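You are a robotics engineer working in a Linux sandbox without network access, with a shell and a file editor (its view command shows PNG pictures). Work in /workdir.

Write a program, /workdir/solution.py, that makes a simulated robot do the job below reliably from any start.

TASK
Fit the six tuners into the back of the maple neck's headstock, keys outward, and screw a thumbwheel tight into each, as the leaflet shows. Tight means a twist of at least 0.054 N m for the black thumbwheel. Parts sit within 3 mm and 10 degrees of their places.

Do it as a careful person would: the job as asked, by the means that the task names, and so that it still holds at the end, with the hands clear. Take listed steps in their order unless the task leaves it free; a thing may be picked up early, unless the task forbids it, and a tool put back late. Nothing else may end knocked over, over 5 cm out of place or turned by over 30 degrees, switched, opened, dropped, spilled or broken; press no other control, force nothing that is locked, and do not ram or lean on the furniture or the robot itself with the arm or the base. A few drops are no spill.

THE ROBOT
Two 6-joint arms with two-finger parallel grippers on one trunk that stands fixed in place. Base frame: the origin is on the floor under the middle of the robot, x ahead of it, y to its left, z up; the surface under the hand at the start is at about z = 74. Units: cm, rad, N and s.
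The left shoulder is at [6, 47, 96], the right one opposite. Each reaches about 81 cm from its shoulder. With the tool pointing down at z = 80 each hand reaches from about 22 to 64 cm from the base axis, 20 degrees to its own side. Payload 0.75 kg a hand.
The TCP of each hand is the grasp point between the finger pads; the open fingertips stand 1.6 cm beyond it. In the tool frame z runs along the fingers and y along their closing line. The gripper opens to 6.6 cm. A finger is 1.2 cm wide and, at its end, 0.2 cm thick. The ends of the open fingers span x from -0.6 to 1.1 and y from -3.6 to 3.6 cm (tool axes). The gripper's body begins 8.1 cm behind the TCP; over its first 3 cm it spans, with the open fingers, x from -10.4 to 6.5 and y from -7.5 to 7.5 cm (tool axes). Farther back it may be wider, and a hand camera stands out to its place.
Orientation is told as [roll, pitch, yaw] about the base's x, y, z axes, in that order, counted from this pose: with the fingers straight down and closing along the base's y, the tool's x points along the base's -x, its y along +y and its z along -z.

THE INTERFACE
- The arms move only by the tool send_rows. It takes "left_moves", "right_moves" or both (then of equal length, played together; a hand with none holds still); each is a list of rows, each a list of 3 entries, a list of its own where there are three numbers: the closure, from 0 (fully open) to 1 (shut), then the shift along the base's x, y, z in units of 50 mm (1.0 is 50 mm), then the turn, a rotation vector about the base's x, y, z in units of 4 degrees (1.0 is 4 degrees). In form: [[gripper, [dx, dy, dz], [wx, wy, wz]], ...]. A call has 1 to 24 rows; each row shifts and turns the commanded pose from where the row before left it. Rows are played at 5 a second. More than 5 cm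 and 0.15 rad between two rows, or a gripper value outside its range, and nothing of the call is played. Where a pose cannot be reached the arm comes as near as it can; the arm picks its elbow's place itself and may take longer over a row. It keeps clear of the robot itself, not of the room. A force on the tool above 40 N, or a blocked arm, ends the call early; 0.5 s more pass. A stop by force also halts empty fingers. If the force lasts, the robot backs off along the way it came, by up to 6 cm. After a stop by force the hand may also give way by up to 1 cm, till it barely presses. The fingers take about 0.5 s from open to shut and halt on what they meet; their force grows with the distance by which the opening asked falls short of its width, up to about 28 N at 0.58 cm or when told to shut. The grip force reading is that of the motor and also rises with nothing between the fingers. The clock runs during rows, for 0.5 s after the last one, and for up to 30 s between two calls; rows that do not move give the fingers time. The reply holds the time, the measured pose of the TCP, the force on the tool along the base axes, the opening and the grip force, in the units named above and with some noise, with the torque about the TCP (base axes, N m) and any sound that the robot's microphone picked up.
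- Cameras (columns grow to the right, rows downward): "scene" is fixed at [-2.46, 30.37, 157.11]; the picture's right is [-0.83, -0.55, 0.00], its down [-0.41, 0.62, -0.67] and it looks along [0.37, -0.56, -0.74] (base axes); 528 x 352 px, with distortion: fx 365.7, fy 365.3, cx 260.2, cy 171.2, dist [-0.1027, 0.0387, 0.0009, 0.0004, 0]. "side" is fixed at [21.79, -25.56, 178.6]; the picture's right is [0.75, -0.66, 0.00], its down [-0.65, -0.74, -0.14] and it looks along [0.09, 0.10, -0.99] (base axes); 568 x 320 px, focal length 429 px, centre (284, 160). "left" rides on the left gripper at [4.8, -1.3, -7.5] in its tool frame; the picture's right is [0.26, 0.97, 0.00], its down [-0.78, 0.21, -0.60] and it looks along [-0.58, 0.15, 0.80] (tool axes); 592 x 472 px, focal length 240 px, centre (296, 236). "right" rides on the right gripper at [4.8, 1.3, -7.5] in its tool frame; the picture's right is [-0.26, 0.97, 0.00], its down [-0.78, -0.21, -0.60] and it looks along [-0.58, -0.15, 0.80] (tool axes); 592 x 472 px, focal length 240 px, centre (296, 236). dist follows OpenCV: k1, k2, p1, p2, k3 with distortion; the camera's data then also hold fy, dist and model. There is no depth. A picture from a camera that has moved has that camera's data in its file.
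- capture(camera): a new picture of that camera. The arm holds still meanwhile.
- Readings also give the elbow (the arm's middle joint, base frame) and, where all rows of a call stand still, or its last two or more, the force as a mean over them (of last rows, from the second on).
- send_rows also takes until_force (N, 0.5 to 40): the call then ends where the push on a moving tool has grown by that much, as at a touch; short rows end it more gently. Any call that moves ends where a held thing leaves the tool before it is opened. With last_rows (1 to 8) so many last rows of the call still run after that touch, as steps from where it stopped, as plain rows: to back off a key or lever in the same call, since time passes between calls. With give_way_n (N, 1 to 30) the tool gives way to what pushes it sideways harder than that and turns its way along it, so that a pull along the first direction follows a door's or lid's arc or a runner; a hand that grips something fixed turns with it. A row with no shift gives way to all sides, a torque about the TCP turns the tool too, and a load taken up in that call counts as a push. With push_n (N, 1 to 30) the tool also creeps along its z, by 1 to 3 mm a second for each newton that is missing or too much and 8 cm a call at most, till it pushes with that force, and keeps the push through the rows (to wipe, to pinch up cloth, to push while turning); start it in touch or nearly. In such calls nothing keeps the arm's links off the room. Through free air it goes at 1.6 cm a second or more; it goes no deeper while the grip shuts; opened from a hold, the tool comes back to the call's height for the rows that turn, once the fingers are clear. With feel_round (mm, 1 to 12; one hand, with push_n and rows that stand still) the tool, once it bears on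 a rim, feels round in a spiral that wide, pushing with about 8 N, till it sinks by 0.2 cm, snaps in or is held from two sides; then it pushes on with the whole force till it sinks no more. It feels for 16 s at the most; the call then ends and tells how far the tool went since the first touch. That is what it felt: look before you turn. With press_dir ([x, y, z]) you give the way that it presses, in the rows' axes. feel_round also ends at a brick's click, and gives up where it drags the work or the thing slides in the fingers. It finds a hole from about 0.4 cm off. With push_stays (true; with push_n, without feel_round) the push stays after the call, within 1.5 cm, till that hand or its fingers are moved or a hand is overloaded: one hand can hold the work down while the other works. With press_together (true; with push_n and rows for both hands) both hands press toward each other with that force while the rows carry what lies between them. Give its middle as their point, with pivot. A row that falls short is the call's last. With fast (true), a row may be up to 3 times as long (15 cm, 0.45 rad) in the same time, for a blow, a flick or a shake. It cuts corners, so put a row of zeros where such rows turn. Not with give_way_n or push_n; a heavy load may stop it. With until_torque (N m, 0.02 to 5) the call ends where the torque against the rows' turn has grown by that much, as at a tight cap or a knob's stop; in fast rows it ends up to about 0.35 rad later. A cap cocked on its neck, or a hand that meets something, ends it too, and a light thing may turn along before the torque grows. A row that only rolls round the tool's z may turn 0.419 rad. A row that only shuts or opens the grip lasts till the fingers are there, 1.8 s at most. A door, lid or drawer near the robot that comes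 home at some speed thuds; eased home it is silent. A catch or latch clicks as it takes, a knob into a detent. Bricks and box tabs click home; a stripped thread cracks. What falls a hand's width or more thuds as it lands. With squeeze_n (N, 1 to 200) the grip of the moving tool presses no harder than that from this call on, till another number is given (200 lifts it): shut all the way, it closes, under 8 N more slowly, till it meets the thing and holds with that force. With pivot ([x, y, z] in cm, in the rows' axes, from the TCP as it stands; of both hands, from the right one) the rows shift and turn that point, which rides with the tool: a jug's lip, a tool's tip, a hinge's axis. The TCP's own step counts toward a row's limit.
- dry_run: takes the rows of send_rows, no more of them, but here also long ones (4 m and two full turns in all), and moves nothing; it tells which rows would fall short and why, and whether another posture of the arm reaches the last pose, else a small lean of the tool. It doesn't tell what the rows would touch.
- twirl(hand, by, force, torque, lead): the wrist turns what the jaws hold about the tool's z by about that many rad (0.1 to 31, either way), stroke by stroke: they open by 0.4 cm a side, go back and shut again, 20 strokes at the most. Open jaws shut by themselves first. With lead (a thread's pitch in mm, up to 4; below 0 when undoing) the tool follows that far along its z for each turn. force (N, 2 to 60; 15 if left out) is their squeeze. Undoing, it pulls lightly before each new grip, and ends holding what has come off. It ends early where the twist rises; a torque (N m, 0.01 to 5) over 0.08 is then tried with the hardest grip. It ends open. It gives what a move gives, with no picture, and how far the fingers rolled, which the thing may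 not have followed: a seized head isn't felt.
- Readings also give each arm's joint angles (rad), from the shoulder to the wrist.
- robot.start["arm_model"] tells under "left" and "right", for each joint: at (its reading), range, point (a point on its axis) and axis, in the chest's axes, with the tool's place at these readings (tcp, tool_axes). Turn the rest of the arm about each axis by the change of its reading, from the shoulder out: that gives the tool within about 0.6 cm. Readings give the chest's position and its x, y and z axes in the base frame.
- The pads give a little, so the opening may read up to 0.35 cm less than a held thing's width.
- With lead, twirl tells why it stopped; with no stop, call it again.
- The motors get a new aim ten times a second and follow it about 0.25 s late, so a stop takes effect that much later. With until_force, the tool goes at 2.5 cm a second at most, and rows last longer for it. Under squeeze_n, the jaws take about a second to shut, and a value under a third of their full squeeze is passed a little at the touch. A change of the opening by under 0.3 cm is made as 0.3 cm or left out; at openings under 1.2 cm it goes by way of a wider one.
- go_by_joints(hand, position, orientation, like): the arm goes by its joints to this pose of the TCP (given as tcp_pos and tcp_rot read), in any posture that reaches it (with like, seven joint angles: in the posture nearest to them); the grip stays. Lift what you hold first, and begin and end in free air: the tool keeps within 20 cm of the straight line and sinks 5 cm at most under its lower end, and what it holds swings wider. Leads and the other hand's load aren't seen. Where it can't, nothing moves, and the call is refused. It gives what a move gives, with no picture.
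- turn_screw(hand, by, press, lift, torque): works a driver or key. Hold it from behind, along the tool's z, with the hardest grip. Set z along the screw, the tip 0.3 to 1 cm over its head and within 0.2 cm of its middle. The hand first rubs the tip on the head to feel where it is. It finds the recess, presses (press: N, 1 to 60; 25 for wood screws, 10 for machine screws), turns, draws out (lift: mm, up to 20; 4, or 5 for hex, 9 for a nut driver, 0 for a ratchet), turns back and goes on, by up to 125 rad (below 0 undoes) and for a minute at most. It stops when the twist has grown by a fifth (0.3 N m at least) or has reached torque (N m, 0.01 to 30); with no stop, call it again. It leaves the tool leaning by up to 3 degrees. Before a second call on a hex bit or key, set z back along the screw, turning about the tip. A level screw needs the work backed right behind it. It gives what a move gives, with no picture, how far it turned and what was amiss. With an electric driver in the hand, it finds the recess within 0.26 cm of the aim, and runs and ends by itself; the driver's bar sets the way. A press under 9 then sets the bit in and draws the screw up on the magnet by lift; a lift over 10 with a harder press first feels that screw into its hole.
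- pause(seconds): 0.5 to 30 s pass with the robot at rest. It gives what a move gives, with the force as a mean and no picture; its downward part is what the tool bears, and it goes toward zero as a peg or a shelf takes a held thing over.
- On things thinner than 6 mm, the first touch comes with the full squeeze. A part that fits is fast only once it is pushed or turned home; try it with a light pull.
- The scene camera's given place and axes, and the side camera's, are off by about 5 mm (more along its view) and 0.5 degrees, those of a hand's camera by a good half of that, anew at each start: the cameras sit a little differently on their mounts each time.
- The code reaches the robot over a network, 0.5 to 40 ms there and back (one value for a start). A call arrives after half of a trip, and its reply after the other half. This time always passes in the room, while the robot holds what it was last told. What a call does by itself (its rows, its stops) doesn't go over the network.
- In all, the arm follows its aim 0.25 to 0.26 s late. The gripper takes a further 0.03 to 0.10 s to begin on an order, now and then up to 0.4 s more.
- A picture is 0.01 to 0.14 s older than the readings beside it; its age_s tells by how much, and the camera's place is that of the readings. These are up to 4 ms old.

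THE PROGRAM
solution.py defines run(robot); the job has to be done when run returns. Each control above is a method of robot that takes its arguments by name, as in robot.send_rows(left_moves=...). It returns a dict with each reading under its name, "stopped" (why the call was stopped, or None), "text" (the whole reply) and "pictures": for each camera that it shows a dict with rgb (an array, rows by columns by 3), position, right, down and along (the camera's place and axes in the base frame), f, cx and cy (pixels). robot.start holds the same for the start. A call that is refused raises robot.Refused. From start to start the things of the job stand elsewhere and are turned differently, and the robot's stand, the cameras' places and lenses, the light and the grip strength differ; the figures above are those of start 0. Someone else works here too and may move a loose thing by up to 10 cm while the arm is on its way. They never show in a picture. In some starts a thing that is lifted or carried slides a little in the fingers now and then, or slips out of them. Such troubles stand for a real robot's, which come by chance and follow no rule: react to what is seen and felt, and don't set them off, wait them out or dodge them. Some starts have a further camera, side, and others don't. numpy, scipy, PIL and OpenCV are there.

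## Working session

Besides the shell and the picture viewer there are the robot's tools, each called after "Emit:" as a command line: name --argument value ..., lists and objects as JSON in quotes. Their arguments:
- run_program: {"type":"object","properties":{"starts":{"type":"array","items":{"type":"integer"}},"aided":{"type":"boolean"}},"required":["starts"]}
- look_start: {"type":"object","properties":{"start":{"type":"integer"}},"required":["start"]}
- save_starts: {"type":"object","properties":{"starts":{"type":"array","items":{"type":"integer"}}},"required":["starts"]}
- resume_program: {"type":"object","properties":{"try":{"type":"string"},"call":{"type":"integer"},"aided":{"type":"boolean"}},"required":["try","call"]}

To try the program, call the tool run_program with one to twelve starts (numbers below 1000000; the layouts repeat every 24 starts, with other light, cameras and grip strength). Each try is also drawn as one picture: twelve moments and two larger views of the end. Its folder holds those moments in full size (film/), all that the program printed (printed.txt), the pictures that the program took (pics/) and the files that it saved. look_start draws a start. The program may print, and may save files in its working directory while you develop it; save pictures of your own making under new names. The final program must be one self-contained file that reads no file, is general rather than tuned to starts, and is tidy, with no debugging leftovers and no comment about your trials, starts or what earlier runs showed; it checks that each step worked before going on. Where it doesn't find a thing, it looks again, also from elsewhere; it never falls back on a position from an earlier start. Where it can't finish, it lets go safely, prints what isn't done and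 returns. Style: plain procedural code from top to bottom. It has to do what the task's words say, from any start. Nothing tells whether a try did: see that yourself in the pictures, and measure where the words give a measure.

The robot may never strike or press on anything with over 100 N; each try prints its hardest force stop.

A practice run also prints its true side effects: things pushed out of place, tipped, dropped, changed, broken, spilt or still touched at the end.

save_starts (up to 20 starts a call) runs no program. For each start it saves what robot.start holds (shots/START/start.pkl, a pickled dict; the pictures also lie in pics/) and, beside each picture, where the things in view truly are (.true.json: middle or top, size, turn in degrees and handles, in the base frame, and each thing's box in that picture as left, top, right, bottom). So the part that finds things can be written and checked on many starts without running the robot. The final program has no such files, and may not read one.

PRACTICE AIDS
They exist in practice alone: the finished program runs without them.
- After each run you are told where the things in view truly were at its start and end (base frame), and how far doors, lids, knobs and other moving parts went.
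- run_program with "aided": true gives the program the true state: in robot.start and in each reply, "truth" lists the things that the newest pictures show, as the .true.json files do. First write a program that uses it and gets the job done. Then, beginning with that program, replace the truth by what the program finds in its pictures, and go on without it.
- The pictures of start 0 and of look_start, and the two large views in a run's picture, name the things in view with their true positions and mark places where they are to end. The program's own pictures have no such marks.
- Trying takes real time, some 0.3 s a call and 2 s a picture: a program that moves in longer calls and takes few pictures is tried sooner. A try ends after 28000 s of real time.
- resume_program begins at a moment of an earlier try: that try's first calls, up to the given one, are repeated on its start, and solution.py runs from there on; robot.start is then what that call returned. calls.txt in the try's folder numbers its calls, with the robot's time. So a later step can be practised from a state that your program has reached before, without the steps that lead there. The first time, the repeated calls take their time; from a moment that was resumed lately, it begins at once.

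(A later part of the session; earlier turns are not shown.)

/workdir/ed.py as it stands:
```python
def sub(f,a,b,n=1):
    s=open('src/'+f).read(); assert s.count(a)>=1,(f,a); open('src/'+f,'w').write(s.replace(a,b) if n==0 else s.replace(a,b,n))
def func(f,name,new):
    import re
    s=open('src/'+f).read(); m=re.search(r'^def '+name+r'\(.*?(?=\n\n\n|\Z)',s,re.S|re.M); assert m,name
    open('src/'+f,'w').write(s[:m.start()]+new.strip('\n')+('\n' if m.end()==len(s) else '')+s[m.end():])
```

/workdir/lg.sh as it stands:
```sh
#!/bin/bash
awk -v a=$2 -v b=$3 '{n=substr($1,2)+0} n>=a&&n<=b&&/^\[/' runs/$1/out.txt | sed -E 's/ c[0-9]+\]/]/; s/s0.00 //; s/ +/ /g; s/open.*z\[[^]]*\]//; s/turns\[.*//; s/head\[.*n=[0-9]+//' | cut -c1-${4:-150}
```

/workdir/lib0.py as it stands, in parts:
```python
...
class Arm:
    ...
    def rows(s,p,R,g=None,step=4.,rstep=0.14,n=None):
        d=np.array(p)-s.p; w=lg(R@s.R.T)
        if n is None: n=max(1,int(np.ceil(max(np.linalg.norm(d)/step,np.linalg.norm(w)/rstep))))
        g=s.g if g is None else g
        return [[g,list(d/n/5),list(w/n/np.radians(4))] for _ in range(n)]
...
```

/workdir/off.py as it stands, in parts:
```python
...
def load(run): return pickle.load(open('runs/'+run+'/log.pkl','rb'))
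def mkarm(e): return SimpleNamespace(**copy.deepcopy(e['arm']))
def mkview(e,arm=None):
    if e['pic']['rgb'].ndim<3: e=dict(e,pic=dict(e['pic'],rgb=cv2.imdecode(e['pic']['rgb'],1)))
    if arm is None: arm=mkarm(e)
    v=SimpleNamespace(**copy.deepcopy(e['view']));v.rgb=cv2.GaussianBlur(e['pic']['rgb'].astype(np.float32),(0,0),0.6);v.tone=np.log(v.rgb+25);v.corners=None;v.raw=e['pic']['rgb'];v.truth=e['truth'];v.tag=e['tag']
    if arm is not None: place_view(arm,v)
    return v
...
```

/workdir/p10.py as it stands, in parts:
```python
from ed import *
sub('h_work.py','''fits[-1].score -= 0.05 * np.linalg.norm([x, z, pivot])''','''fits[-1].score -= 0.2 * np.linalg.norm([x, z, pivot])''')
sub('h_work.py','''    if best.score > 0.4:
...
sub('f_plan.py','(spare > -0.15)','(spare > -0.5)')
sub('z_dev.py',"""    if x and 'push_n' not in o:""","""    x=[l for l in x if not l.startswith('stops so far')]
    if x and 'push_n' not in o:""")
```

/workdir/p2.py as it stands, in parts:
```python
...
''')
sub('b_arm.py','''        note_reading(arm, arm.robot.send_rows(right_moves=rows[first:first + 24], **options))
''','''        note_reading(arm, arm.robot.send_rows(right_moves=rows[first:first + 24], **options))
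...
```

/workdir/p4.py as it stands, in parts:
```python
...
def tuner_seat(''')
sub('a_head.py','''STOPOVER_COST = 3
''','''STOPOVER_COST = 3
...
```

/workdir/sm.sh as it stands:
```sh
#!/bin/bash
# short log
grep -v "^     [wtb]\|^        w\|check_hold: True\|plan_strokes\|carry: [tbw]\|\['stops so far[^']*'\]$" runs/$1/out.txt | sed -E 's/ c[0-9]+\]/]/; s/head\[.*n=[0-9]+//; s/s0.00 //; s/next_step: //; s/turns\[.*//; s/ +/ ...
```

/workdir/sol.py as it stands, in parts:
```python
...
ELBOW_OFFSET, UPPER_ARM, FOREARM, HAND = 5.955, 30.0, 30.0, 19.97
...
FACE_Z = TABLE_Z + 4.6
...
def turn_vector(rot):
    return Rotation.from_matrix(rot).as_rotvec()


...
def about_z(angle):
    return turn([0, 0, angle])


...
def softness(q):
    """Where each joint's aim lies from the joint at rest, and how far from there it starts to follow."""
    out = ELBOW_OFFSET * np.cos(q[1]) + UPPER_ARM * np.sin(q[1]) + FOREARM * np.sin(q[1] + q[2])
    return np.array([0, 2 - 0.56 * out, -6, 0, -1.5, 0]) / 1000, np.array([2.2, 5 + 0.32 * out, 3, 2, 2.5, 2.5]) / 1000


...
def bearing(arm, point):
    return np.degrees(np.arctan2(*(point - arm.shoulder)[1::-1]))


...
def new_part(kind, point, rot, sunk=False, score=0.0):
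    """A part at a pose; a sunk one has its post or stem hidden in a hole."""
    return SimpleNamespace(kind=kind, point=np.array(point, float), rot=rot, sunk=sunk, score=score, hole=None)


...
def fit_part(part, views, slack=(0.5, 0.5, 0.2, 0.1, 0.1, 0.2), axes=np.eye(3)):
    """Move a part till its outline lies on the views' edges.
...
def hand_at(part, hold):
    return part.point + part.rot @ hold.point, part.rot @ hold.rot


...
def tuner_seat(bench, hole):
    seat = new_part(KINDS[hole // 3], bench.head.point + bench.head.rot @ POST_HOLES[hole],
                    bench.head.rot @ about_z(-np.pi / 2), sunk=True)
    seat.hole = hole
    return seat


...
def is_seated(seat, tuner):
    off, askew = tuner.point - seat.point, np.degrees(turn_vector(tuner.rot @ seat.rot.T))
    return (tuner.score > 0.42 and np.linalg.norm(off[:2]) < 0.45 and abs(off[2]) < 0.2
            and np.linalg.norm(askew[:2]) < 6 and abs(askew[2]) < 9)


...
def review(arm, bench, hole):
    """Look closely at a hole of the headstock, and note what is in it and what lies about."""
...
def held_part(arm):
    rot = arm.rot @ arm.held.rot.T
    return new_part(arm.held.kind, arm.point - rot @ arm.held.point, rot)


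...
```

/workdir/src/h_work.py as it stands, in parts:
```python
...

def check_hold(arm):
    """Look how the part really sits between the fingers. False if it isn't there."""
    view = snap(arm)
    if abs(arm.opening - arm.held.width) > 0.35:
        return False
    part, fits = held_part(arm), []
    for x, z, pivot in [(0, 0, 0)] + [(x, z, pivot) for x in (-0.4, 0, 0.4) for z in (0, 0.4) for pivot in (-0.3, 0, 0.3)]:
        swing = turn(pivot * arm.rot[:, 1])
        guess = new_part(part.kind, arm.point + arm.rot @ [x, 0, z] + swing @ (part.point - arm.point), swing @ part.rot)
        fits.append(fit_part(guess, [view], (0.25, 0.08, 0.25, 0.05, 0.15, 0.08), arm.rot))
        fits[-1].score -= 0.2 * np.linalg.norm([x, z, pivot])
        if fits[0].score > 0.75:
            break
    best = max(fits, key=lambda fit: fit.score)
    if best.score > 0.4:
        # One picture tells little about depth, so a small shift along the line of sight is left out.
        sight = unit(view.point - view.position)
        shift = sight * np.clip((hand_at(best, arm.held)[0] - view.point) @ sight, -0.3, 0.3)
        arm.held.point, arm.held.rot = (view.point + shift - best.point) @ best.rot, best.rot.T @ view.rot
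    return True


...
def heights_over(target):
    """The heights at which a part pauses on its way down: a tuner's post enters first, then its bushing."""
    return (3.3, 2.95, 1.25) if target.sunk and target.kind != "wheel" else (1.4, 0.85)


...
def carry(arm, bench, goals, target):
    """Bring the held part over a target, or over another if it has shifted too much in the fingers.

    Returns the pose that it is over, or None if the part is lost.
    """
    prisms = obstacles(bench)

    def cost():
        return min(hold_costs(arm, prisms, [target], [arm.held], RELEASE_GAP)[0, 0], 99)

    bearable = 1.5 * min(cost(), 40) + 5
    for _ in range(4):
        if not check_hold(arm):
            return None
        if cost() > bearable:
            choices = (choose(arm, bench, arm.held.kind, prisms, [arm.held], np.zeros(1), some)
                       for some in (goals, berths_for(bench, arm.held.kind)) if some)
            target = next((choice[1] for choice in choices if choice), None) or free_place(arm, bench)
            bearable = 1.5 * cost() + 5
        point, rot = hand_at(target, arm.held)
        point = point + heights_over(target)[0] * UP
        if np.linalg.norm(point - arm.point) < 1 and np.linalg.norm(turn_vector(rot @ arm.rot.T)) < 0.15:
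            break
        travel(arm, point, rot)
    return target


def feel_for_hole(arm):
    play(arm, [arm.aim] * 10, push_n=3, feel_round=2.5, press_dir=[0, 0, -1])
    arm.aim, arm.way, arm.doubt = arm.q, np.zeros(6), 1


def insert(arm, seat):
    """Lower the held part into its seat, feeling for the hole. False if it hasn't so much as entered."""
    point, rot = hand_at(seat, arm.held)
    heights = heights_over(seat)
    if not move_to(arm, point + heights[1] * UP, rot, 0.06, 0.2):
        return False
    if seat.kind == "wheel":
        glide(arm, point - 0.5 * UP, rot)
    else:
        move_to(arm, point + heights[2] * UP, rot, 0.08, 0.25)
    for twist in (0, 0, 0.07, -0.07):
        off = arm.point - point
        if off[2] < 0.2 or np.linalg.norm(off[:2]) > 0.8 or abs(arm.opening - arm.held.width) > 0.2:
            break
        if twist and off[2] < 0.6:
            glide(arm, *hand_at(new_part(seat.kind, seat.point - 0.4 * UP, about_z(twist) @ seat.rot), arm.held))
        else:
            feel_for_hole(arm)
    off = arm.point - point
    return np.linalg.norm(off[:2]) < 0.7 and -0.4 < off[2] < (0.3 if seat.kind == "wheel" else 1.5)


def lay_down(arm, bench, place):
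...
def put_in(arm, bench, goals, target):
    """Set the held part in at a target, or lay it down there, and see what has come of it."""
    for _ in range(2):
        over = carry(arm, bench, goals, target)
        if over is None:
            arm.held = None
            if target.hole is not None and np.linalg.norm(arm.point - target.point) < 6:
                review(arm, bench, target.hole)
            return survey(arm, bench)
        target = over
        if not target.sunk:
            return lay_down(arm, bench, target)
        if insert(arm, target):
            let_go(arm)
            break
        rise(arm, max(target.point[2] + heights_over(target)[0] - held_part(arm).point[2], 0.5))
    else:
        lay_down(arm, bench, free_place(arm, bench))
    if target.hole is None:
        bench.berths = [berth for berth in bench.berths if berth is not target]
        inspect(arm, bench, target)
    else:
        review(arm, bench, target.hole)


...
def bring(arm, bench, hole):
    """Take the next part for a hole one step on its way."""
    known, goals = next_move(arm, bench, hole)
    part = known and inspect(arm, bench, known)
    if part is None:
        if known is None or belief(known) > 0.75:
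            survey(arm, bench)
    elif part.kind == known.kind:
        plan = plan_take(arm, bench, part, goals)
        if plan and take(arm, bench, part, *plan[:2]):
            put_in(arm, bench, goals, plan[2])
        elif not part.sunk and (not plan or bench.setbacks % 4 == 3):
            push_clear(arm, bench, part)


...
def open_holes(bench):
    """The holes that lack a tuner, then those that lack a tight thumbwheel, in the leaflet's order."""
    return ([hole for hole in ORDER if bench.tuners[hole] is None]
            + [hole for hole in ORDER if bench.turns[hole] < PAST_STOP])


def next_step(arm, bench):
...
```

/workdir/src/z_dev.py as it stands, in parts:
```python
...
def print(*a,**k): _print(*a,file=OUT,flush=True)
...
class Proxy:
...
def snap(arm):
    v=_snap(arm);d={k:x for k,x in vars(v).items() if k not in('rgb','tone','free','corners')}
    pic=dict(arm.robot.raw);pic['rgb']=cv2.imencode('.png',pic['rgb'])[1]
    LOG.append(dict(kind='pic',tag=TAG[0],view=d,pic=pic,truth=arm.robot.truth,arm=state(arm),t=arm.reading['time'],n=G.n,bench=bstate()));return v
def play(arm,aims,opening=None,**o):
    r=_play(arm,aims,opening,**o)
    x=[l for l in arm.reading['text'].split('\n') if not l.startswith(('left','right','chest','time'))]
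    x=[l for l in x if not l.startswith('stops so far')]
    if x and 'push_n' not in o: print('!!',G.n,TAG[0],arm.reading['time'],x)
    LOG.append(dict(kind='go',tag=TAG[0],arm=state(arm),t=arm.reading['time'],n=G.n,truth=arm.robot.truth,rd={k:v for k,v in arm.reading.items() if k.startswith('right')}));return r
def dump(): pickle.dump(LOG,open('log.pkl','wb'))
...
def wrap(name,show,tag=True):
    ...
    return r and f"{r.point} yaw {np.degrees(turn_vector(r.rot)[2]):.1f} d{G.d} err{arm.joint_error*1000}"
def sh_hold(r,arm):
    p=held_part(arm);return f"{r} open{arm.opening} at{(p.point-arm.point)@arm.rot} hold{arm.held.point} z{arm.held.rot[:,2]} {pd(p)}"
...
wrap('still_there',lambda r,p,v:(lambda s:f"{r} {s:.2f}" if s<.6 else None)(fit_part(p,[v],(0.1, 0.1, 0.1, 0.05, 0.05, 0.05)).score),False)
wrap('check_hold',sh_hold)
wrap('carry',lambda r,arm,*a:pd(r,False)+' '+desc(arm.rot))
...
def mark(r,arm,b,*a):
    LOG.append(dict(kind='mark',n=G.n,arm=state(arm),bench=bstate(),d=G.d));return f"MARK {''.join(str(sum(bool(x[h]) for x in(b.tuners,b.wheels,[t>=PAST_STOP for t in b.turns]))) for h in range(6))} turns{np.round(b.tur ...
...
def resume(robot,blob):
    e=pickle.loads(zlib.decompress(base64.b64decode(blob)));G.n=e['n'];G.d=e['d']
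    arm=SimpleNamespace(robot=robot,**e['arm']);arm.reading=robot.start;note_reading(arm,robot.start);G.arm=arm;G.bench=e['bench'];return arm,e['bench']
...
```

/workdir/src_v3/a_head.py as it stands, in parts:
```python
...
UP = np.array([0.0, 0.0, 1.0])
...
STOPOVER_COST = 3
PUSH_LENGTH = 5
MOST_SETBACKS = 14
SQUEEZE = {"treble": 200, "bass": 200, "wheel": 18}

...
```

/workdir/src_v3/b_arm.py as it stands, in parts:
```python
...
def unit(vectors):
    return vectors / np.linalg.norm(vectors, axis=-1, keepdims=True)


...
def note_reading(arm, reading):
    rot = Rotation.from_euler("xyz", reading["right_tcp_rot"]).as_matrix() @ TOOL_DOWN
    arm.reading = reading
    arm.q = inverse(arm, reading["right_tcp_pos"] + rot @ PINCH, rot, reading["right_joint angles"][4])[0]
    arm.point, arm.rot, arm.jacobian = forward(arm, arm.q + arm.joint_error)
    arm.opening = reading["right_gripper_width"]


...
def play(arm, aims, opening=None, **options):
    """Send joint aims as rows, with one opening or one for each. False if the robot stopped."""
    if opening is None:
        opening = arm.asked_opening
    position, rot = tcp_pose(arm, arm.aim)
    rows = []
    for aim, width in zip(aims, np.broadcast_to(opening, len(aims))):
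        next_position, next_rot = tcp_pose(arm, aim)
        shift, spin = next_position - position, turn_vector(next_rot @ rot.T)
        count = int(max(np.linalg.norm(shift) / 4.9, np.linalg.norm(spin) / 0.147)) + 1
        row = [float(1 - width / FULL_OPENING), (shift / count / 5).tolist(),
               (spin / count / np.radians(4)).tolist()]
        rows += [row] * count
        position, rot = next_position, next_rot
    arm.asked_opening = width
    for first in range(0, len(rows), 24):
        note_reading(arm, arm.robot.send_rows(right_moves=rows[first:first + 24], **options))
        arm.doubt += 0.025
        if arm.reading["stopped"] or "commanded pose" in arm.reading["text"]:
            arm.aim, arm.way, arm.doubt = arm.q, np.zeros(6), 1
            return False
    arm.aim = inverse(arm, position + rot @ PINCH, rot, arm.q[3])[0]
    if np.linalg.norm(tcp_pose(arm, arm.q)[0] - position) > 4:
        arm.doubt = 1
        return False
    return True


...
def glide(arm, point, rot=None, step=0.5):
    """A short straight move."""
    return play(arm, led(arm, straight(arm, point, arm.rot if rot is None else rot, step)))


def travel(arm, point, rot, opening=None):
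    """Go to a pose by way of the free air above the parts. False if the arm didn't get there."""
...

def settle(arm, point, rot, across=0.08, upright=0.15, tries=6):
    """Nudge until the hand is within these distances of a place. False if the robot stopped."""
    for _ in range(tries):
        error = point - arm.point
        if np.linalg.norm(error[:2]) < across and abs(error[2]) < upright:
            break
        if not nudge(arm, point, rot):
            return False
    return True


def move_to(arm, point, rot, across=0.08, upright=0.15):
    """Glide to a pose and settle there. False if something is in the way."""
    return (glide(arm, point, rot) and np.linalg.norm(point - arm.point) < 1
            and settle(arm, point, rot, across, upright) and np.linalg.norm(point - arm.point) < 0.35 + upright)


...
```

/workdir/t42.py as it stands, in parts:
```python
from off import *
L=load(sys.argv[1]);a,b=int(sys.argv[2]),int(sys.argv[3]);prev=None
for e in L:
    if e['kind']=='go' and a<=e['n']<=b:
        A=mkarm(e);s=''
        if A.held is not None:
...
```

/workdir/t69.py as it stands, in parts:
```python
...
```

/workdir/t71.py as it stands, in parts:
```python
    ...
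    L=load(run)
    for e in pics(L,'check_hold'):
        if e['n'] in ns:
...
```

View /workdir/v/a.png

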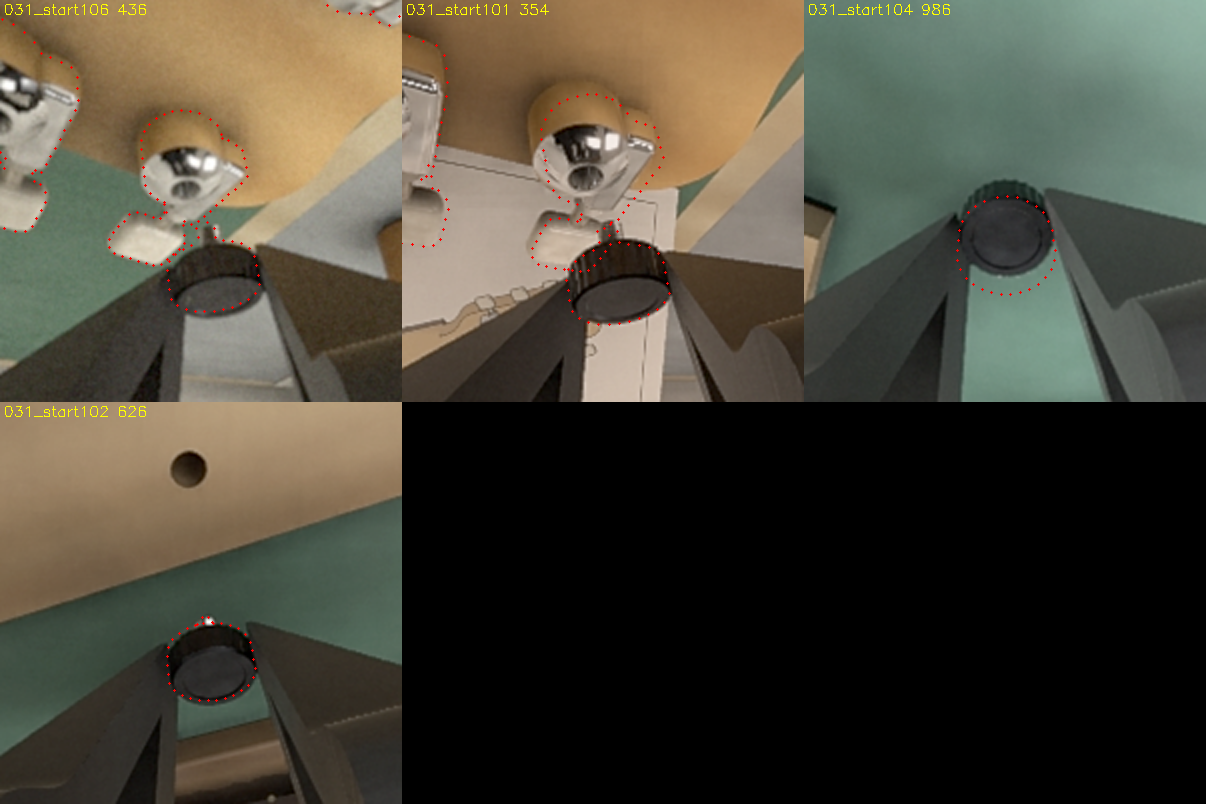

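```bash
cd /workdir; cat > t72.py <<'E'
from off import *
import glob
R=[]
for f in sorted(glob.glob('runs/031*/log.pkl')+glob.glob('runs/030*/log.pkl')):
    L=[e for e in pickle.load(open(f,'rb'))]
    G=[e for e in L if e['kind']=='go']
    for a,b in zip(G,G[1:]):
        A,B=a['arm'],b['arm']
        if b['n']!=a['n']+1 or B['doubt']>=1 and A['doubt']<1: continue
        out=ELBOW_OFFSET*np.cos(B['q'][1])+30*np.sin(B['q'][1])+30*np.sin(B['q'][1]+B['q'][2])
        R.append(dict(run=f[5:-8],tag=b['tag'],dt=b['t']-a['t'],q0=A['q'],q1=B['q'],aim0=A['aim'],aim1=B['aim'],out=out,grip=A['asked_opening']!=B['asked_opening'],n=b['n'],z=B['point'][2],held=B['held'] is not None))
pickle.dump(R,open('steps.pkl','wb'))
E
python3 t72.py; cat > t73.py <<'E'
from off import *
R=pickle.load(open('steps.pkl','rb'))
N=[r for r in R if r['dt']<1.15 and not r['grip'] and r['tag'] in('take','stroke','insert')]
print(len(N))
for j in (0,2,3,4,5):
    e=np.array([(r['aim1']-r['q0']-softness(r['q0'])[0])[j] for r in N])*1000;dq=np.array([(r['q1']-r['q0'])[j] for r in N])*1000
    edges=[-60,-30,-22,-16,-12,-8,-4,0,4,8,12,16,22,30,60]
    print('j',j,' '.join(f"{(a+b)//2}:{np.percentile(dq[m],15):.0f}/{np.median(dq[m]):.0f}/{np.percentile(dq[m],85):.0f}({m.sum()})" for a,b in zip(edges,edges[1:]) if (m:=(e>=a)&(e<b)).sum()>4))
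print('residual lead of the elbow after a move of >4 mrad, by start: up-moves, down-moves; stuck max')
for run in sorted({r['run'] for r in N}):
    S=[r for r in N if r['run']==run];res=np.array([(r['aim1']-r['q1']-softness(r['q0'])[0])[2] for r in S])*1000;dq=np.array([(r['q1']-r['q0'])[2] for r in S])*1000
    if len(S)>30: print(run,len(S),np.percentile(res[dq<-4],[15,50,85]).round(),np.percentile(res[dq>4],[15,50,85]).round(),np.percentile(res[abs(dq)<1.5],[3,97]).round())
E
python3 t73.py
```

```text
1830
j 0 -14:-13/-7/-5(5) -10:-5/-3/-1(44) -6:-3/-1/-0(294) -2:-1/-0/0(589) 2:-0/0/1(545) 6:0/2/4(311) 10:3/4/6(39)
j 2 -45:-25/-16/-1(31) -26:-20/-11/-1(91) -19:-15/-5/0(142) -14:-11/-4/-0(122) -10:-9/-3/1(140) -6:-6/-1/1(143) -2:-3/-0/3(176) 2:-2/0/5(190) 6:-1/1/7(189) 10:0/3/8(212) 14:1/5/13(181) 19:4/9/18(119) 26:5/11/23(55) 45:14/19/31(39)
j 3 -26:-24/-21/-13(6) -19:-15/-12/-8(31) -14:-13/-7/-3(58) -10:-10/-5/-0(140) -6:-6/-2/0(239) -2:-4/-1/2(265) 2:-2/0/3(328) 6:-1/2/6(300) 10:0/4/8(215) 14:2/6/10(132) 19:3/10/16(96) 26:7/16/21(15)
j 4 -45:-28/-25/-22(13) -26:-24/-18/-11(33) -19:-20/-14/-8(80) -14:-16/-10/-4(96) -10:-13/-7/-1(169) -6:-9/-3/0(232) -2:-6/-2/1(251) 2:-3/-0/3(210) 6:-1/1/7(191) 10:-0/3/10(193) 14:2/7/13(178) 19:4/11/18(128) 26:10/15/22(42) 45:14/19/25(14)
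j 5 -26:-27/-17/-8(15) -19:-21/-13/-5(40) -14:-14/-8/-1(40) -10:-13/-6/-0(65) -6:-6/-2/1(210) -2:-4/-1/2(529) 2:-3/0/3(535) 6:-2/2/6(211) 10:-0/3/8(68) 14:3/9/13(49) 19:6/12/17(45) 26:10/17/27(18)
residual lead of the elbow after a move of >4 mrad, by start: up-moves, down-moves; stuck max
030_start0 196 [-12.  -4.   6.] [-8.  2. 10.] [-24.  14.]
030_start14 166 [-10.  -1.   6.] [-7.  6. 12.] [-18.  12.]
031_start101 181 [-12.  -3.   3.] [-7.  4. 14.] [-18.  14.]
031_start102 173 [-13.  -3.   5.] [-4.  3.  8.] [-22.  11.]
031_start104 133 [-16.  -7.   0.] [-11.   3.  12.] [-15.  13.]
031_start106 248 [-16.  -8.   6.] [-6.  4. 11.] [-23.  13.]
031_start107 176 [-12.  -1.  11.] [-1.  4. 12.] [-14.  13.]
031_start111 175 [-11.  -3.   8.] [-5.  6. 14.] [-13.  12.]
031_start117 161 [-21.  -9.   2.] [-7.  2.  8.] [-24.  11.]
031_start119 179 [-15. -10.   0.] [-9. -3.  4.] [-22.   8.]
```

```bash
cd /workdir; cat > t74.py <<'E'
from off import *
import glob,os
if not os.path.exists('hovers.pkl'):
    H=[]
    for f in sorted(glob.glob('runs/031*/log.pkl')+glob.glob('runs/030*/log.pkl')):
        L=pickle.load(open(f,'rb'))
        for a,b in zip(L,L[1:]):
            if a['kind']=='pic' and a['tag']=='check_hold' and b['kind']=='go' and b['tag']=='insert' and a['arm']['held'].kind=='wheel':
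                H.append(dict(a,run=f[5:-8],held=b['arm']['held']))
    pickle.dump(H,open('hovers.pkl','wb'))
H=pickle.load(open('hovers.pkl','rb'));R={}
for e in H:
    A=mkarm(e);A.held=e['held'];v=mkview(e);w=held_part(A);b=e['bench']
    t=min((t for t in b.tuners if t),key=lambda t:np.linalg.norm(t.point-w.point))
    TT=[x for x in e['truth'] if x['name'].startswith(t.kind)];TW=[x for x in e['truth'] if x['name'].startswith('black')]
    if not TT or not TW: continue
    tw=min(TW,key=lambda x:np.linalg.norm(x['centre']-w.point))
    ax=[np.array(x['centre'])-about_z(np.radians(x['yaw']))@[-.4,1.45*(1 if t.kind=='treble' else -1),-.6] for x in TT]
    ax=min(ax,key=lambda p:np.linalg.norm(p-tw['centre']));true=(tw['centre']-ax)[:2]
    X=about_z(np.arctan2(A.rot[1,2]-.5*A.rot[1,0],A.rot[0,2]-.5*A.rot[0,0]))[:2,:2]
    def put(k,p,s=0): R.setdefault(k,[]).append(np.r_[(true-(w.point-p)[:2])@X,s])
    put('cur',t.point)
    s=new_part(t.kind,np.r_[t.point[:2],FACE_Z],about_z(turn_vector(t.rot)[2]),True)
    for k,sl in dict(z0=(.2,.2,.01,.01,.01,.03),z1=(.2,.2,.1,.01,.01,.03),z2=(.05,.05,.03,.01,.01,.03)).items():
        f=fit_part(s,[v],sl);put(k,f.point,f.score)
        if k=='z0': put('half',(f.point+t.point)/2)
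for k,E in R.items():
    E=np.array(E);h=np.hypot(*E[:,:2].T);print(k,len(E),'mean',E.mean(0).round(2),'std',E.std(0).round(2),'h',np.percentile(h,[50,90,100]).round(2),'smin',np.sort(E[:,2])[:4].round(2))
E
python3 t74.py
```

```text
cur 68 mean [-0.05  0.03  0.  ] std [0.18 0.13 0.  ] h [0.14 0.26 1.3 ] smin [0. 0. 0. 0.]
z0 68 mean [-0.03  0.03  0.73] std [0.16 0.12 0.1 ] h [0.12 0.26 1.1 ] smin [0.49 0.51 0.52 0.53]
half 68 mean [-0.04  0.03  0.  ] std [0.17 0.12 0.  ] h [0.13 0.25 1.2 ] smin [0. 0. 0. 0.]
z1 68 mean [-0.04  0.03  0.74] std [0.16 0.12 0.1 ] h [0.13 0.24 1.14] smin [0.49 0.51 0.52 0.53]
z2 68 mean [-0.04  0.03  0.68] std [0.18 0.12 0.13] h [0.14 0.26 1.29] smin [0.32 0.33 0.36 0.45]
```

```bash
cd /workdir; ./lg.sh 031_start101 60 112 | grep -v "MARK\|carry"; echo; ./lg.sh 031_start106 60 176| grep -v "MARK\|carry\|check_hold"; echo; ./lg.sh 031_start119 95 140| grep -v "MARK\|carry\|check_hold"; python3 t42.py 031_start107 366 373 | cut -c1-140
```

```text
[67 127s] feel_for_hole: t[58.72 -1.02 79.12] y-88 t4 |true[-0.62 0.41 -0.23] y-70 t4
[68 145s] feel_for_hole: t[58.61 -0.96 79.06] y-91 t7 |true[-0.54 0.51 -0.22] y-73 t3
[70 147s] insert: True off[0.05 0.13 0.54] t[58.53 -1.01 79.14] y-93 t1 |true[-0.42 0.55 -0.15] y-75 t3
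[80 161s] review: 2  None
[86 173s] inspect: t*[58.38 -1.09 78.89] y-78 t8 s0.74 |true[-0.04 0.08 0.02] y-79 t9 n=12
[98 190s] take: True w2.38 h53 l46 s6 open2.34 t[58.2 -1.06 81.98] y-78 t8 |true[ 0.05 -0.06 -0.06] y-79 t8
[99 190s] check_hold: True  t[58.16 -1.14 82.06] y-79 t8 |true[ 0.12 0.06 -0.02] y-79 t8
[101 193s] check_hold: True  t[58.31 -1.16 81.69] y-90 t1 |true[ 0.12 0.13 -0.06] y-90 t0
[106 204s] feel_for_hole: t[58.45 -0.95 78.78] y-90 t1 |true[-0.03 -0.01 -0.11] y-92 t2
[107 213s] feel_for_hole: t[58.78 -0.82 78.66] y-90 t3 |true[-0.07 -0.06 -0.03] y-93 t1
[107 213s] insert: True off[0.3 0.33 0.06] t[58.78 -0.82 78.66] y-90 t3 |true[-0.07 -0.06 -0.03] y-93 t1

[71 115s] feel_for_hole: t[57.45 -0.93 79.46] y-90 t1 |true[-0.01 0.16 0.02] y-90 t2
[72 123s] feel_for_hole: t[57.31 -1.13 78.7 ] y-92 t3 |true[-0.3 0.21 -0.17] y-92 t10
[72 123s] insert: True off[ 0.21 -0.06 0.1 ] t[57.31 -1.13 78.7 ] y-92 t3 |true[-0.3 0.21 -0.17] y-92 t10
[82 136s] review: 2  None
[88 148s] inspect: t*[57.16 -1.05 78.87] y-91 t5 s0.62 |true[ 0.04 0.11 -0.05] y-91 t7 n=12
[106 171s] take: False w2.38 h37 l36 s3 open3.6 
[112 181s] inspect: t*[56.92 -1. 78.66] y-92 t1 s0.63 |true[ 0.01 0.08 -0.06] y-92 t0 n=12
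[118 192s] take: True w2.38 h34 l40 s1 open2.38 t[56.79 -1.16 81.16] y-92 t1 |true[0.25 0.14 0.15] y-94 t7
[121 196s] move_to: FAILED off[0.35 0.22 1.35]
[122 214s] feel_for_hole: t[57.57 -0.61 81.01] y-91 t2 |true[-0.05 -0.24 0.24] y-101 t2
[123 224s] feel_for_hole: t[57.18 -0.95 78.82] y-90 t2 |true[-0.14 -0.34 0.24] y-102 t2
[125 227s] insert: True off[0.28 0.28 1.23] t[57.38 -0.79 79.83] y-94 t1 |true[-0.16 -0.29 0.24] y-106 t2
[135 238s] review: 2  None
[141 248s] inspect: t*[57.58 -0.75 79.56] y-105 t18 s0.64 |true[-0.03 -0.04 0.05] y-104 t19 n=12
[151 265s] take: True w1.85 h76 l45 s14 open1.82 t[57.45 -0.92 82.16] y-105 t18 |true[-0.01 0.04 0.06] y-106 t17
[166 285s] feel_for_hole: t[57.19 -0.97 78.48] y-89 t2 |true[-0.15 -0.03 0.18] y-94 t0
[166 285s] insert: True off[ 0.09 0.1 -0.12] t[57.19 -0.97 78.48] y-89 t2 |true[-0.15 -0.03 0.18] y-94 t0
[176 299s] review: 2  t*[57.05 -0.98 78.69] y-93 t1 s0.69 |true[ 0.07 0.08 -0.1 ] y-93 t0

[103 173s] feel_for_hole: t[56.9 -4.87 79.3 ] y-90 t2 |true[-0.16 0.08 -0.06] y-90 t6
[104 178s] feel_for_hole: t[56.93 -4.91 78.67] y-90 t4 |true[-0.39 0.11 -0.17] y-90 t10
[104 178s] insert: True off[0.41 0.07 0.07] t[56.93 -4.91 78.67] y-90 t4 |true[-0.39 0.11 -0.17] y-90 t10
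[114 191s] review: 1  None
[120 201s] inspect: t*[56.74 -4.87 78.82] y-90 t9 s0.83 |true[0.02 0.05 0.1 ] y-91 t9 n=11
[127 212s] take: True w2.24 h-5 l37 s-3 open2.23 t[56.56 -4.8 81.81] y-90 t9 |true[0. 0.07 0.13] y-90 t9
[138 234s] feel_for_hole: t[56.53 -4.88 78.48] y-90 t3 |true[-0.1 0.1 0.03] y-90 t1
[138 234s] insert: True off[-0.11 0.01 -0.12] t[56.53 -4.88 78.48] y-90 t3 |true[-0.1 0.1 0.03] y-90 t1
366 strok [57.62 -1.02 80.74] dq  lead [ 5. 10.  9. -8. -3. 10.] o 1.78 [57.3, -0.9, 80.3] 128.0 5
367 strok [57.62 -1.   80.7 ] dq [-0. -0.  1.  2. -2. -3.] lead [  6.  10.   8. -10.  -1.  13.] o 2.86 [57.2, -0.9, 80.2] 129.0 0
368 strok [57.55 -0.93 82.36] dq [ -322.   -23.   -12.  1516.    31. -2461.] lead [ -3.  -2.  21.  13.  -7. -14.] o 2.86 [57.2, -0.9, 80.2] 
369 strok [57.51 -0.89 82.11] dq [-0.  3.  5. 11. -6. -9.] lead [ -4.  -5.  36.  10.  -9. -11.] o 2.86 [57.2, -0.9, 80.2] 129.0 0
370 strok [57.18 -1.19 81.45] dq [-1. -2. 19. -3.  2. -2.] lead [ -4.  -3.  24.   7.  -3. -10.] o 2.86 [57.2, -0.9, 80.2] 129.0 0
371 strok [57.16 -1.41 79.41] dq [ -1.  31.   1.   4. -20. -11.] lead [ -2. -15.  17.  13.  -4. -11.] o 2.86 [57.2, -0.9, 80.2] 129.0 0
372 strok [57.13 -1.53 80.7 ] dq [ -1. -21.  -7. -24.  27.  36.] lead [ -1. -14.  12.   3.  -0.  -4.] o 2.86 [57.1, -0.9, 80.2] 128.0 0
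373 revie [56.31 -3.12 83.42] dq [  263.    49.  -297. -1127.   322.  2112.] lead [  2. -15.  14.  -5.  -8.   3.] o 6.58 [57.1, -0.9, 80.2] 
```

```bash
cd /workdir; cat > p11.py <<'E'
from ed import *
func('h_work.py','feel_for_hole','''
def feel_for_hole(arm):
    """Feel round while pressing down and a little inward, since the soft arm yields outward."""
    inward = about_z(np.radians(bearing(arm, arm.point))) @ [-PRESS_SLANT, 0, -1]
    play(arm, [arm.aim] * 10, push_n=3, feel_round=2.5, press_dir=unit(inward).tolist())
    arm.aim, arm.way, arm.doubt = arm.q, np.zeros(6), 1
''')
sub('a_head.py','PUSH_LENGTH = 5\n','PUSH_LENGTH = 5\nPRESS_SLANT = 0.25\n')
func('h_work.py','insert','''
def insert(arm, seat):
    """Lower the held part into its seat; a tuner feels for the hole. False if it hasn't so much as entered."""
    point, rot = hand_at(seat, arm.held)
    heights = heights_over(seat)
    if not move_to(arm, point + heights[1] * UP, rot, 0.06, 0.2):
        return False
    if seat.kind == "wheel":
        glide(arm, point - 0.5 * UP, rot)
        return np.linalg.norm((arm.point - point)[:2]) < 0.5 and -0.4 < (arm.point - point)[2] < 0.25
    move_to(arm, point + heights[2] * UP, rot, 0.08, 0.25)
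    for twist in (0, 0, 0.07, -0.07):
        off = arm.point - point
        if not 0.2 < off[2] < 2 or np.linalg.norm(off[:2]) > 0.8 or abs(arm.opening - arm.held.width) > 0.2:
            break
        if twist and off[2] < 0.6:
            glide(arm, *hand_at(new_part(seat.kind, seat.point - 0.4 * UP, about_z(twist) @ seat.rot), arm.held))
        else:
            feel_for_hole(arm)
    off = arm.point - point
    return np.linalg.norm(off[:2]) < 0.7 and -0.4 < off[2] < 1.5
''')
sub('h_work.py','''def check_hold(arm):
    """Look how the part really sits between the fingers. False if it isn't there."""
    view = snap(arm)
''','''def check_hold(arm, view):
    """Look how the part really sits between the fingers. False if it isn't there."""
''')
sub('h_work.py','''        if not check_hold(arm):
            return None
''','''        view = snap(arm)
        if not check_hold(arm, view):
            return None
''')
sub('h_work.py','''        travel(arm, point, rot)
    return target
''','''        travel(arm, point, rot)
    if target.kind == "wheel" and target.sunk:
        tuner = fit_part(bench.tuners[target.hole], [view], (0.2, 0.2, 0.05, 0.01, 0.01, 0.03))
        if tuner.score > 0.45:
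            target.point = np.r_[tuner.point[:2], target.point[2]]
    return target
''')
sub('h_work.py','''    for _ in range(2):
        over = carry''','''    for _ in range(4):
        over = carry''')
sub('h_work.py','''    elif part.kind == known.kind:
''','''    elif goals[0].hole is not None and is_seated(goals[0], part):
        review(arm, bench, goals[0].hole)
    elif part.kind == known.kind:
''')
sub('b_arm.py','upright=0.15, tries=6):','upright=0.15):')
sub('b_arm.py','for _ in range(tries):','for _ in range(8):')
sub('z_dev.py',"def sh_hold(r,arm):","def sh_hold(r,arm,v):")
sub('z_dev.py',"if x and 'push_n' not in o:","if x and ('push_n' not in o or 'limit' in str(x)):")
sub('z_dev.py',"wrap('check_hold',sh_hold)","wrap('check_hold',sh_hold,False)")
E
python3 p11.py; cat > src/x10.py <<'E'
def run(robot):
    robot=Proxy(robot)
    try:
        arm,bench=resume(robot,BLOB)
        p=held_part(arm);bench.loose=[x for x in bench.loose if np.linalg.norm((x.point-p.point)[:2])>1.5]
        hole=open_holes(bench)[0];seat=tuner_seat(bench,hole)
        put_in(arm,bench,[seat],seat);print(mark(0,arm,bench))
        for _ in range(NSTEP): next_step(arm,bench)
    finally: dump()
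NSTEP=3
E
python3 rs.py 030_start7 110 x10
```

```text
[44, 68, 82, 89, 136, 178, 207, 249, 285, 286]
```

Emit:
resume_program --try "030_start7" --call 110 --aided true

```text
start 7: the program ran to its end; ended at 418 s after 117 calls; force stops 0; side effects: none; picture: runs/032_start7/film.png
truly, at the start (base frame, cm): treble side tuner middle [52.3, -0.4, 76.6], turned -85.0 degrees; treble side tuner middle [52.8, -5.9, 76.6], turned -85.0 degrees; treble side tuner middle [53.2, -11.4, 76.6], turned -85.0 degrees; bass side tuner middle [47.0, 7.6, 75.3], turned -51.0 degrees; bass side tuner middle [45.5, -6.5, 76.6], turned -85.0 degrees; bass side tuner middle [45.9, -12.0, 76.6], turned -85.0 degrees; black thumbwheel middle [39.1, -24.0, 74.8], turned 156.0 degrees; black thumbwheel middle [39.1, -7.2, 74.8], turned 77.0 degrees; black thumbwheel middle [49.9, -39.1, 74.8], turned -148.0 degrees; black thumbwheel middle [57.1, -25.5, 74.8], turned 150.0 degrees; black thumbwheel middle [51.6, -33.9, 75.5], turned 13.0 degrees; black thumbwheel middle [55.9, -18.6, 74.8], turned 17.0 degrees; thumbwheel block middle [48.3, -27.0, 74.8], turned -90.0 degrees; tuner block middle [49.1, -6.4, 75.6], turned -85.0 degrees; maple guitar neck middle [64.3, -29.2, 77.6], turned -90.0 degrees; red tape gun middle [55.7, 19.4, 76.9], turned 2.0 degrees
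truly, at the end (base frame, cm): treble side tuner middle [68.6, -0.5, 78.0], turned -94.0 degrees; treble side tuner middle [68.6, -4.5, 78.0], turned -93.0 degrees; treble side tuner middle [68.6, -8.5, 78.0], turned -93.0 degrees; bass side tuner middle [47.0, 7.6, 75.3], turned -51.0 degrees; bass side tuner middle [46.4, -6.6, 76.6], turned -83.0 degrees; bass side tuner middle [47.3, -12.1, 76.6], turned -84.0 degrees; black thumbwheel middle [39.1, -24.0, 74.8], turned 156.0 degrees; black thumbwheel middle [39.1, -7.2, 74.8], turned 77.0 degrees; black thumbwheel middle [49.9, -39.1, 74.8], turned -148.0 degrees; black thumbwheel middle [57.1, -25.5, 74.8], turned 150.0 degrees; black thumbwheel middle [51.6, -33.9, 75.5], turned 13.0 degrees; black thumbwheel middle [55.9, -18.6, 74.8], turned 17.0 degrees; tuner block middle [50.1, -6.4, 75.6], turned -81.0 degrees; tuner leaflet middle [81.3, -12.2, 87.3], turned -90.0 degrees; maple guitar neck middle [64.3, -29.2, 77.6], turned -90.0 degrees; thumbwheel block middle [48.3, -27.0, 74.8], turned -90.0 degrees
truly, parts that move: brown carton right bottom flap turns from 90 (shut) to 0 (open) degrees: -0 at the start, -0 to -0 on the way, -0 at the end; brown carton back bottom flap turns from 90 (shut) to 0 (open) degrees: 0 at the start, 0 to 0 on the way, 0 at the end
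```

```bash
cd /workdir; ./sm.sh 032_start7 140; python3 t69.py 032; grep -a "tuner block" <(python3 - <<'E'
from off import *
L=load('030_start7');last=None
for e in L:
    for t in e.get('truth',[]):
        if t['name']=='tuner block' and t['centre']!=last: print(e['n'],e['tag'],t['name'],t['centre'],t['yaw']);last=t['centre']
E
) | head -n 5
```

```text
[123 225s] feel_for_hole: t[66.81 -1.11 78.37] y-88 t5 |true[ 0.05 -0.11 0.2 ] y-94 t2
   [123 225s] insert: True off[-0.13 0.03 -0.23] t[66.81 -1.11 78.37] y-88 t5 |true[ 0.05 -0.11 0.2 ] y-94 t2
   [134 241s] review: 2 t*[66.83 -1.16 78.65] y-93 t2 s0.64 |true[ 0.03 0.12 -0.06] y-94 t0 => 001000
   [140 252s] inspect: t*[51.32 -6.54 77.12] y-85 t1 s0.78 |true[ 0. -0.02 0.06] y-85 t0 n=11
   [154 274s] take: False w2.38 h25 l56 s0 open3.12  => 001000
   [162 287s] inspect: t*[52.26 -6.31 77.54] y-45 t10 s0.81 |true[-0.06 0.02 0.17] y-45 t11 n=11
   [170 300s] take: True w2.38 h88 l44 s8 open2.38 t[52.24 -6.41 80.54] y-45 t10 |true[ 0.17 -0.17 0.18] y-51 t10
   [180 328s] feel_for_hole: t[67.09 -4.91 78.3 ] y-88 t4 |true[-0.11 -0.31 0.21] y-94 t0
   [180 328s] insert: True off[ 0.15 0.22 -0.3 ] t[67.09 -4.91 78.3 ] y-88 t4 |true[-0.11 -0.31 0.21] y-94 t0
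   [190 341s] review: 1 t*[66.99 -5.04 78.73] y-93 t1 s0.62 |true[-0.03 -0.04 -0.17] y-94 t0 => 011000
   [196 354s] inspect: t[ 37.4 -38.97 75.25] y-101 t63 s0.78 |true[ 0.1 -0.1 -0.01] y-100 t64 n=10
   [205 370s] take: True w1.85 h-19 l25 flip s-25 open1.84 t[ 37.43 -38.91 76.56] y-100 t63 |true[ 0.18 -0.07 0.09] y-110 t64
   [216 405s] feel_for_hole: t[66.9 -8.95 78.57] y-92 t3 |true[ 0.16 -0.16 0.06] y-95 t3
   [216 405s] insert: True off[-0.04 0.19 -0.03] t[66.9 -8.95 78.57] y-92 t3 |true[ 0.16 -0.16 0.06] y-95 t3
   [227 418s] review: 0 t*[67. -9.06 78.66] y-93 t1 s0.71 |true[ 0.08 0.08 -0.06] y-93 t0 => 111000
032_start7 123:w2.38l59 r-0.19 s0.13 h-0.2 25s t2 | 180:w2.38l51 r0.16 s0.11 h-0.3 16s t0 | 216:w1.85l57 r0.03 s0.24 h-0.0 20s t3
3 find_headstock tuner block [49.1, -6.4, 75.6] -85.0
57 take tuner block [49.2, -6.4, 75.6] -85.0
274 feel_for_hole tuner block [49.1, -6.8, 75.6] -87.0
```

```bash
cd /workdir; python3 t42.py 032_start7 141 156 | cut -c1-150; python3 - <<'E'
from off import *
L=load('032_start7');P=[e for e in L if e['kind']=='pic' and 136<=e['n']<=162]
print([(e['n'],e['tag']) for e in P])
for e in L:
    if e['kind']=='go' and 141<=e['n']<=156: print(e['n'],[ (t['name'][:6],t['centre'],t['yaw']) for t in e['truth'] if t['name'].startswith(('tuner b','bass')) and t['centre'][1]<0])
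E
```

```text
141 take [47.33  2.3  82.16] dq  lead [ 1. -5.  3. -5. -2.  1.] o 6.59 [47.0, 7.6, 75.3] -51.0 90
143 take [51.79 -5.88 81.63] dq [   1.  -37.  219.  599. -548. -749.] lead [  3.   3.   5.  -6. -10.   6.] o 3.59 [52.8, -5.9, 76.6] -85.0 0
145 take [51.53 -6.05 79.42] dq [  2.  45.   3. -88. -21.  96.] lead [ 2.  1.  2.  1. -5. -3.] o 3.59 [52.8, -5.9, 76.6] -85.0 0
146 take [51.62 -6.07 79.47] dq [-1.  0. -1. -1. -1. -0.] lead [-3.  1.  3.  3.  2. -2.] o 3.59 [52.8, -5.9, 76.6] -85.0 0
147 take [51.64 -6.27 78.15] dq [ -2.  30.  -4. -40. -12.  42.] lead [-0.  1. -5. -5. -4.  7.] o 3.59 [52.8, -5.9, 76.6] -85.0 0
148 take [51.62 -6.02 78.31] dq [ 3. -0. -5.  3.  0.  4.] lead [ 1.  1. -3. -8. -4.  3.] o 3.59 [52.8, -5.9, 76.6] -85.0 0
149 take [51.64 -6.05 78.31] dq [ -0.  -0.  -1.   9.   1. -11.] lead [ -4.   1.   5. -20.   0.  14.] o 3.59 [52.8, -5.9, 76.6] -85.0 0
150 take [51.74 -6.15 78.31] dq [-2.  0. -1.  1. -0. -3.] lead [ -1.   1.   5. -21.   0.  18.] o 2.24 [52.6, -5.7, 76.7] -75.0 2
151 take part[51.16 -6.76 79.17] r[-0.  0.  5.] dq [  -0.  -57.   10.  144.   33. -153.] lead [ -1. -23.   7.   3.   0.  -7.] o 2.22 [52.5, -5.7, 78.9
152 let_g part[51.2  -6.74 79.22] r[0. 0. 5.] dq [ -1.  -0.   1. -16.   0.  16.] lead [  1.   0.  -1.  16.  -0. -16.] o 2.2 [52.6, -5.5, 79.2] -70.0 1
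153 let_g part[51.19 -6.8  79.17] r[-0.  0.  5.] dq [  1.   0.  -1.  18.  -1. -18.] lead [ 0. -0.  0. -2.  1.  1.] o 3.12 [52.9, -4.9, 76.9] -45.0 11
154 let_g [51.61 -6.37 81.88] dq [  -0.  -37.    2.  105.   13. -107.] lead [  0. -10.   6.   3.   4.  -9.] o 3.12 [52.9, -4.9, 76.9] -45.0 11
155 inspe [50.28 -1.07 83.32] dq [  -0.   12.  -88. -248.  216.  310.] lead [-2.  0. -6. -7.  7.  4.] o 3.12 [52.9, -4.9, 76.9] -45.0 11
[(136, 'inspect'), (138, 'inspect'), (140, 'inspect'), (144, 'take'), (158, 'inspect'), (160, 'inspect'), (162, 'inspect')]
141 [('bass s', [45.5, -6.5, 76.6], -85.0), ('bass s', [45.9, -12.0, 76.6], -85.0), ('tuner ', [49.2, -6.4, 75.6], -85.0)]
143 [('bass s', [45.5, -6.5, 76.6], -85.0), ('bass s', [45.9, -12.0, 76.6], -85.0), ('tuner ', [49.2, -6.4, 75.6], -85.0)]
145 [('bass s', [45.5, -6.5, 76.6], -85.0), ('bass s', [45.9, -12.0, 76.6], -85.0), ('tuner ', [49.2, -6.4, 75.6], -85.0)]
146 [('bass s', [45.5, -6.5, 76.6], -85.0), ('bass s', [45.9, -12.0, 76.6], -85.0), ('tuner ', [49.2, -6.4, 75.6], -85.0)]
147 [('bass s', [45.5, -6.5, 76.6], -85.0), ('bass s', [45.9, -12.0, 76.6], -85.0), ('tuner ', [49.2, -6.4, 75.6], -85.0)]
148 [('bass s', [45.5, -6.5, 76.6], -85.0), ('bass s', [45.9, -12.0, 76.6], -85.0), ('tuner ', [49.2, -6.4, 75.6], -85.0)]
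149 [('bass s', [45.5, -6.5, 76.6], -85.0), ('bass s', [45.9, -12.0, 76.6], -85.0), ('tuner ', [49.2, -6.4, 75.6], -85.0)]
150 [('bass s', [45.4, -6.5, 76.6], -85.0), ('bass s', [45.8, -12.0, 76.6], -85.0), ('tuner ', [49.0, -6.4, 75.6], -85.0)]
151 [('bass s', [45.8, -6.8, 76.6], -82.0), ('bass s', [46.4, -12.3, 76.6], -83.0), ('tuner ', [49.5, -6.5, 76.8], -82.0)]
152 [('bass s', [46.3, -6.7, 76.6], -83.0), ('bass s', [47.2, -12.1, 76.6], -83.0), ('tuner ', [49.9, -6.4, 75.6], -81.0)]
153 [('bass s', [46.3, -6.7, 76.6], -83.0), ('bass s', [47.2, -12.1, 76.6], -83.0), ('tuner ', [49.9, -6.4, 75.6], -81.0)]
154 [('bass s', [46.3, -6.7, 76.6], -83.0), ('bass s', [47.2, -12.1, 76.6], -83.0), ('tuner ', [49.9, -6.4, 75.6], -81.0)]
155 [('bass s', [46.3, -6.7, 76.6], -83.0), ('bass s', [47.2, -12.1, 76.6], -83.0), ('tuner ', [49.9, -6.4, 75.6], -81.0)]
```

```bash
cd /workdir; cat > p12.py <<'E'
from ed import *
sub('b_arm.py','''        note_reading(arm, arm.robot.send_rows(right_moves=rows[first:first + 24], **options))
        arm.doubt += 0.025
        if arm.reading["stopped"] or "commanded pose" in arm.reading["text"]:
''','''        try:
            note_reading(arm, arm.robot.send_rows(right_moves=rows[first:first + 24], **options))
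        except arm.robot.Refused:
            arm.doubt = 1
            return False
        arm.doubt += 0.025
        if arm.reading["stopped"] or "commanded pose" in arm.reading["text"]:
''')
sub('z_dev.py',"if x and ('push_n' not in o or 'limit' in str(x)):","if x and ('push_n' not in o or 'limit' in str(x) or 'VERB' in globals()):")
sub('z_dev.py',"rd={k:v","text=x,rd={k:v")
E
python3 p12.py; ./b.sh x3
```

```text
(no output)
```

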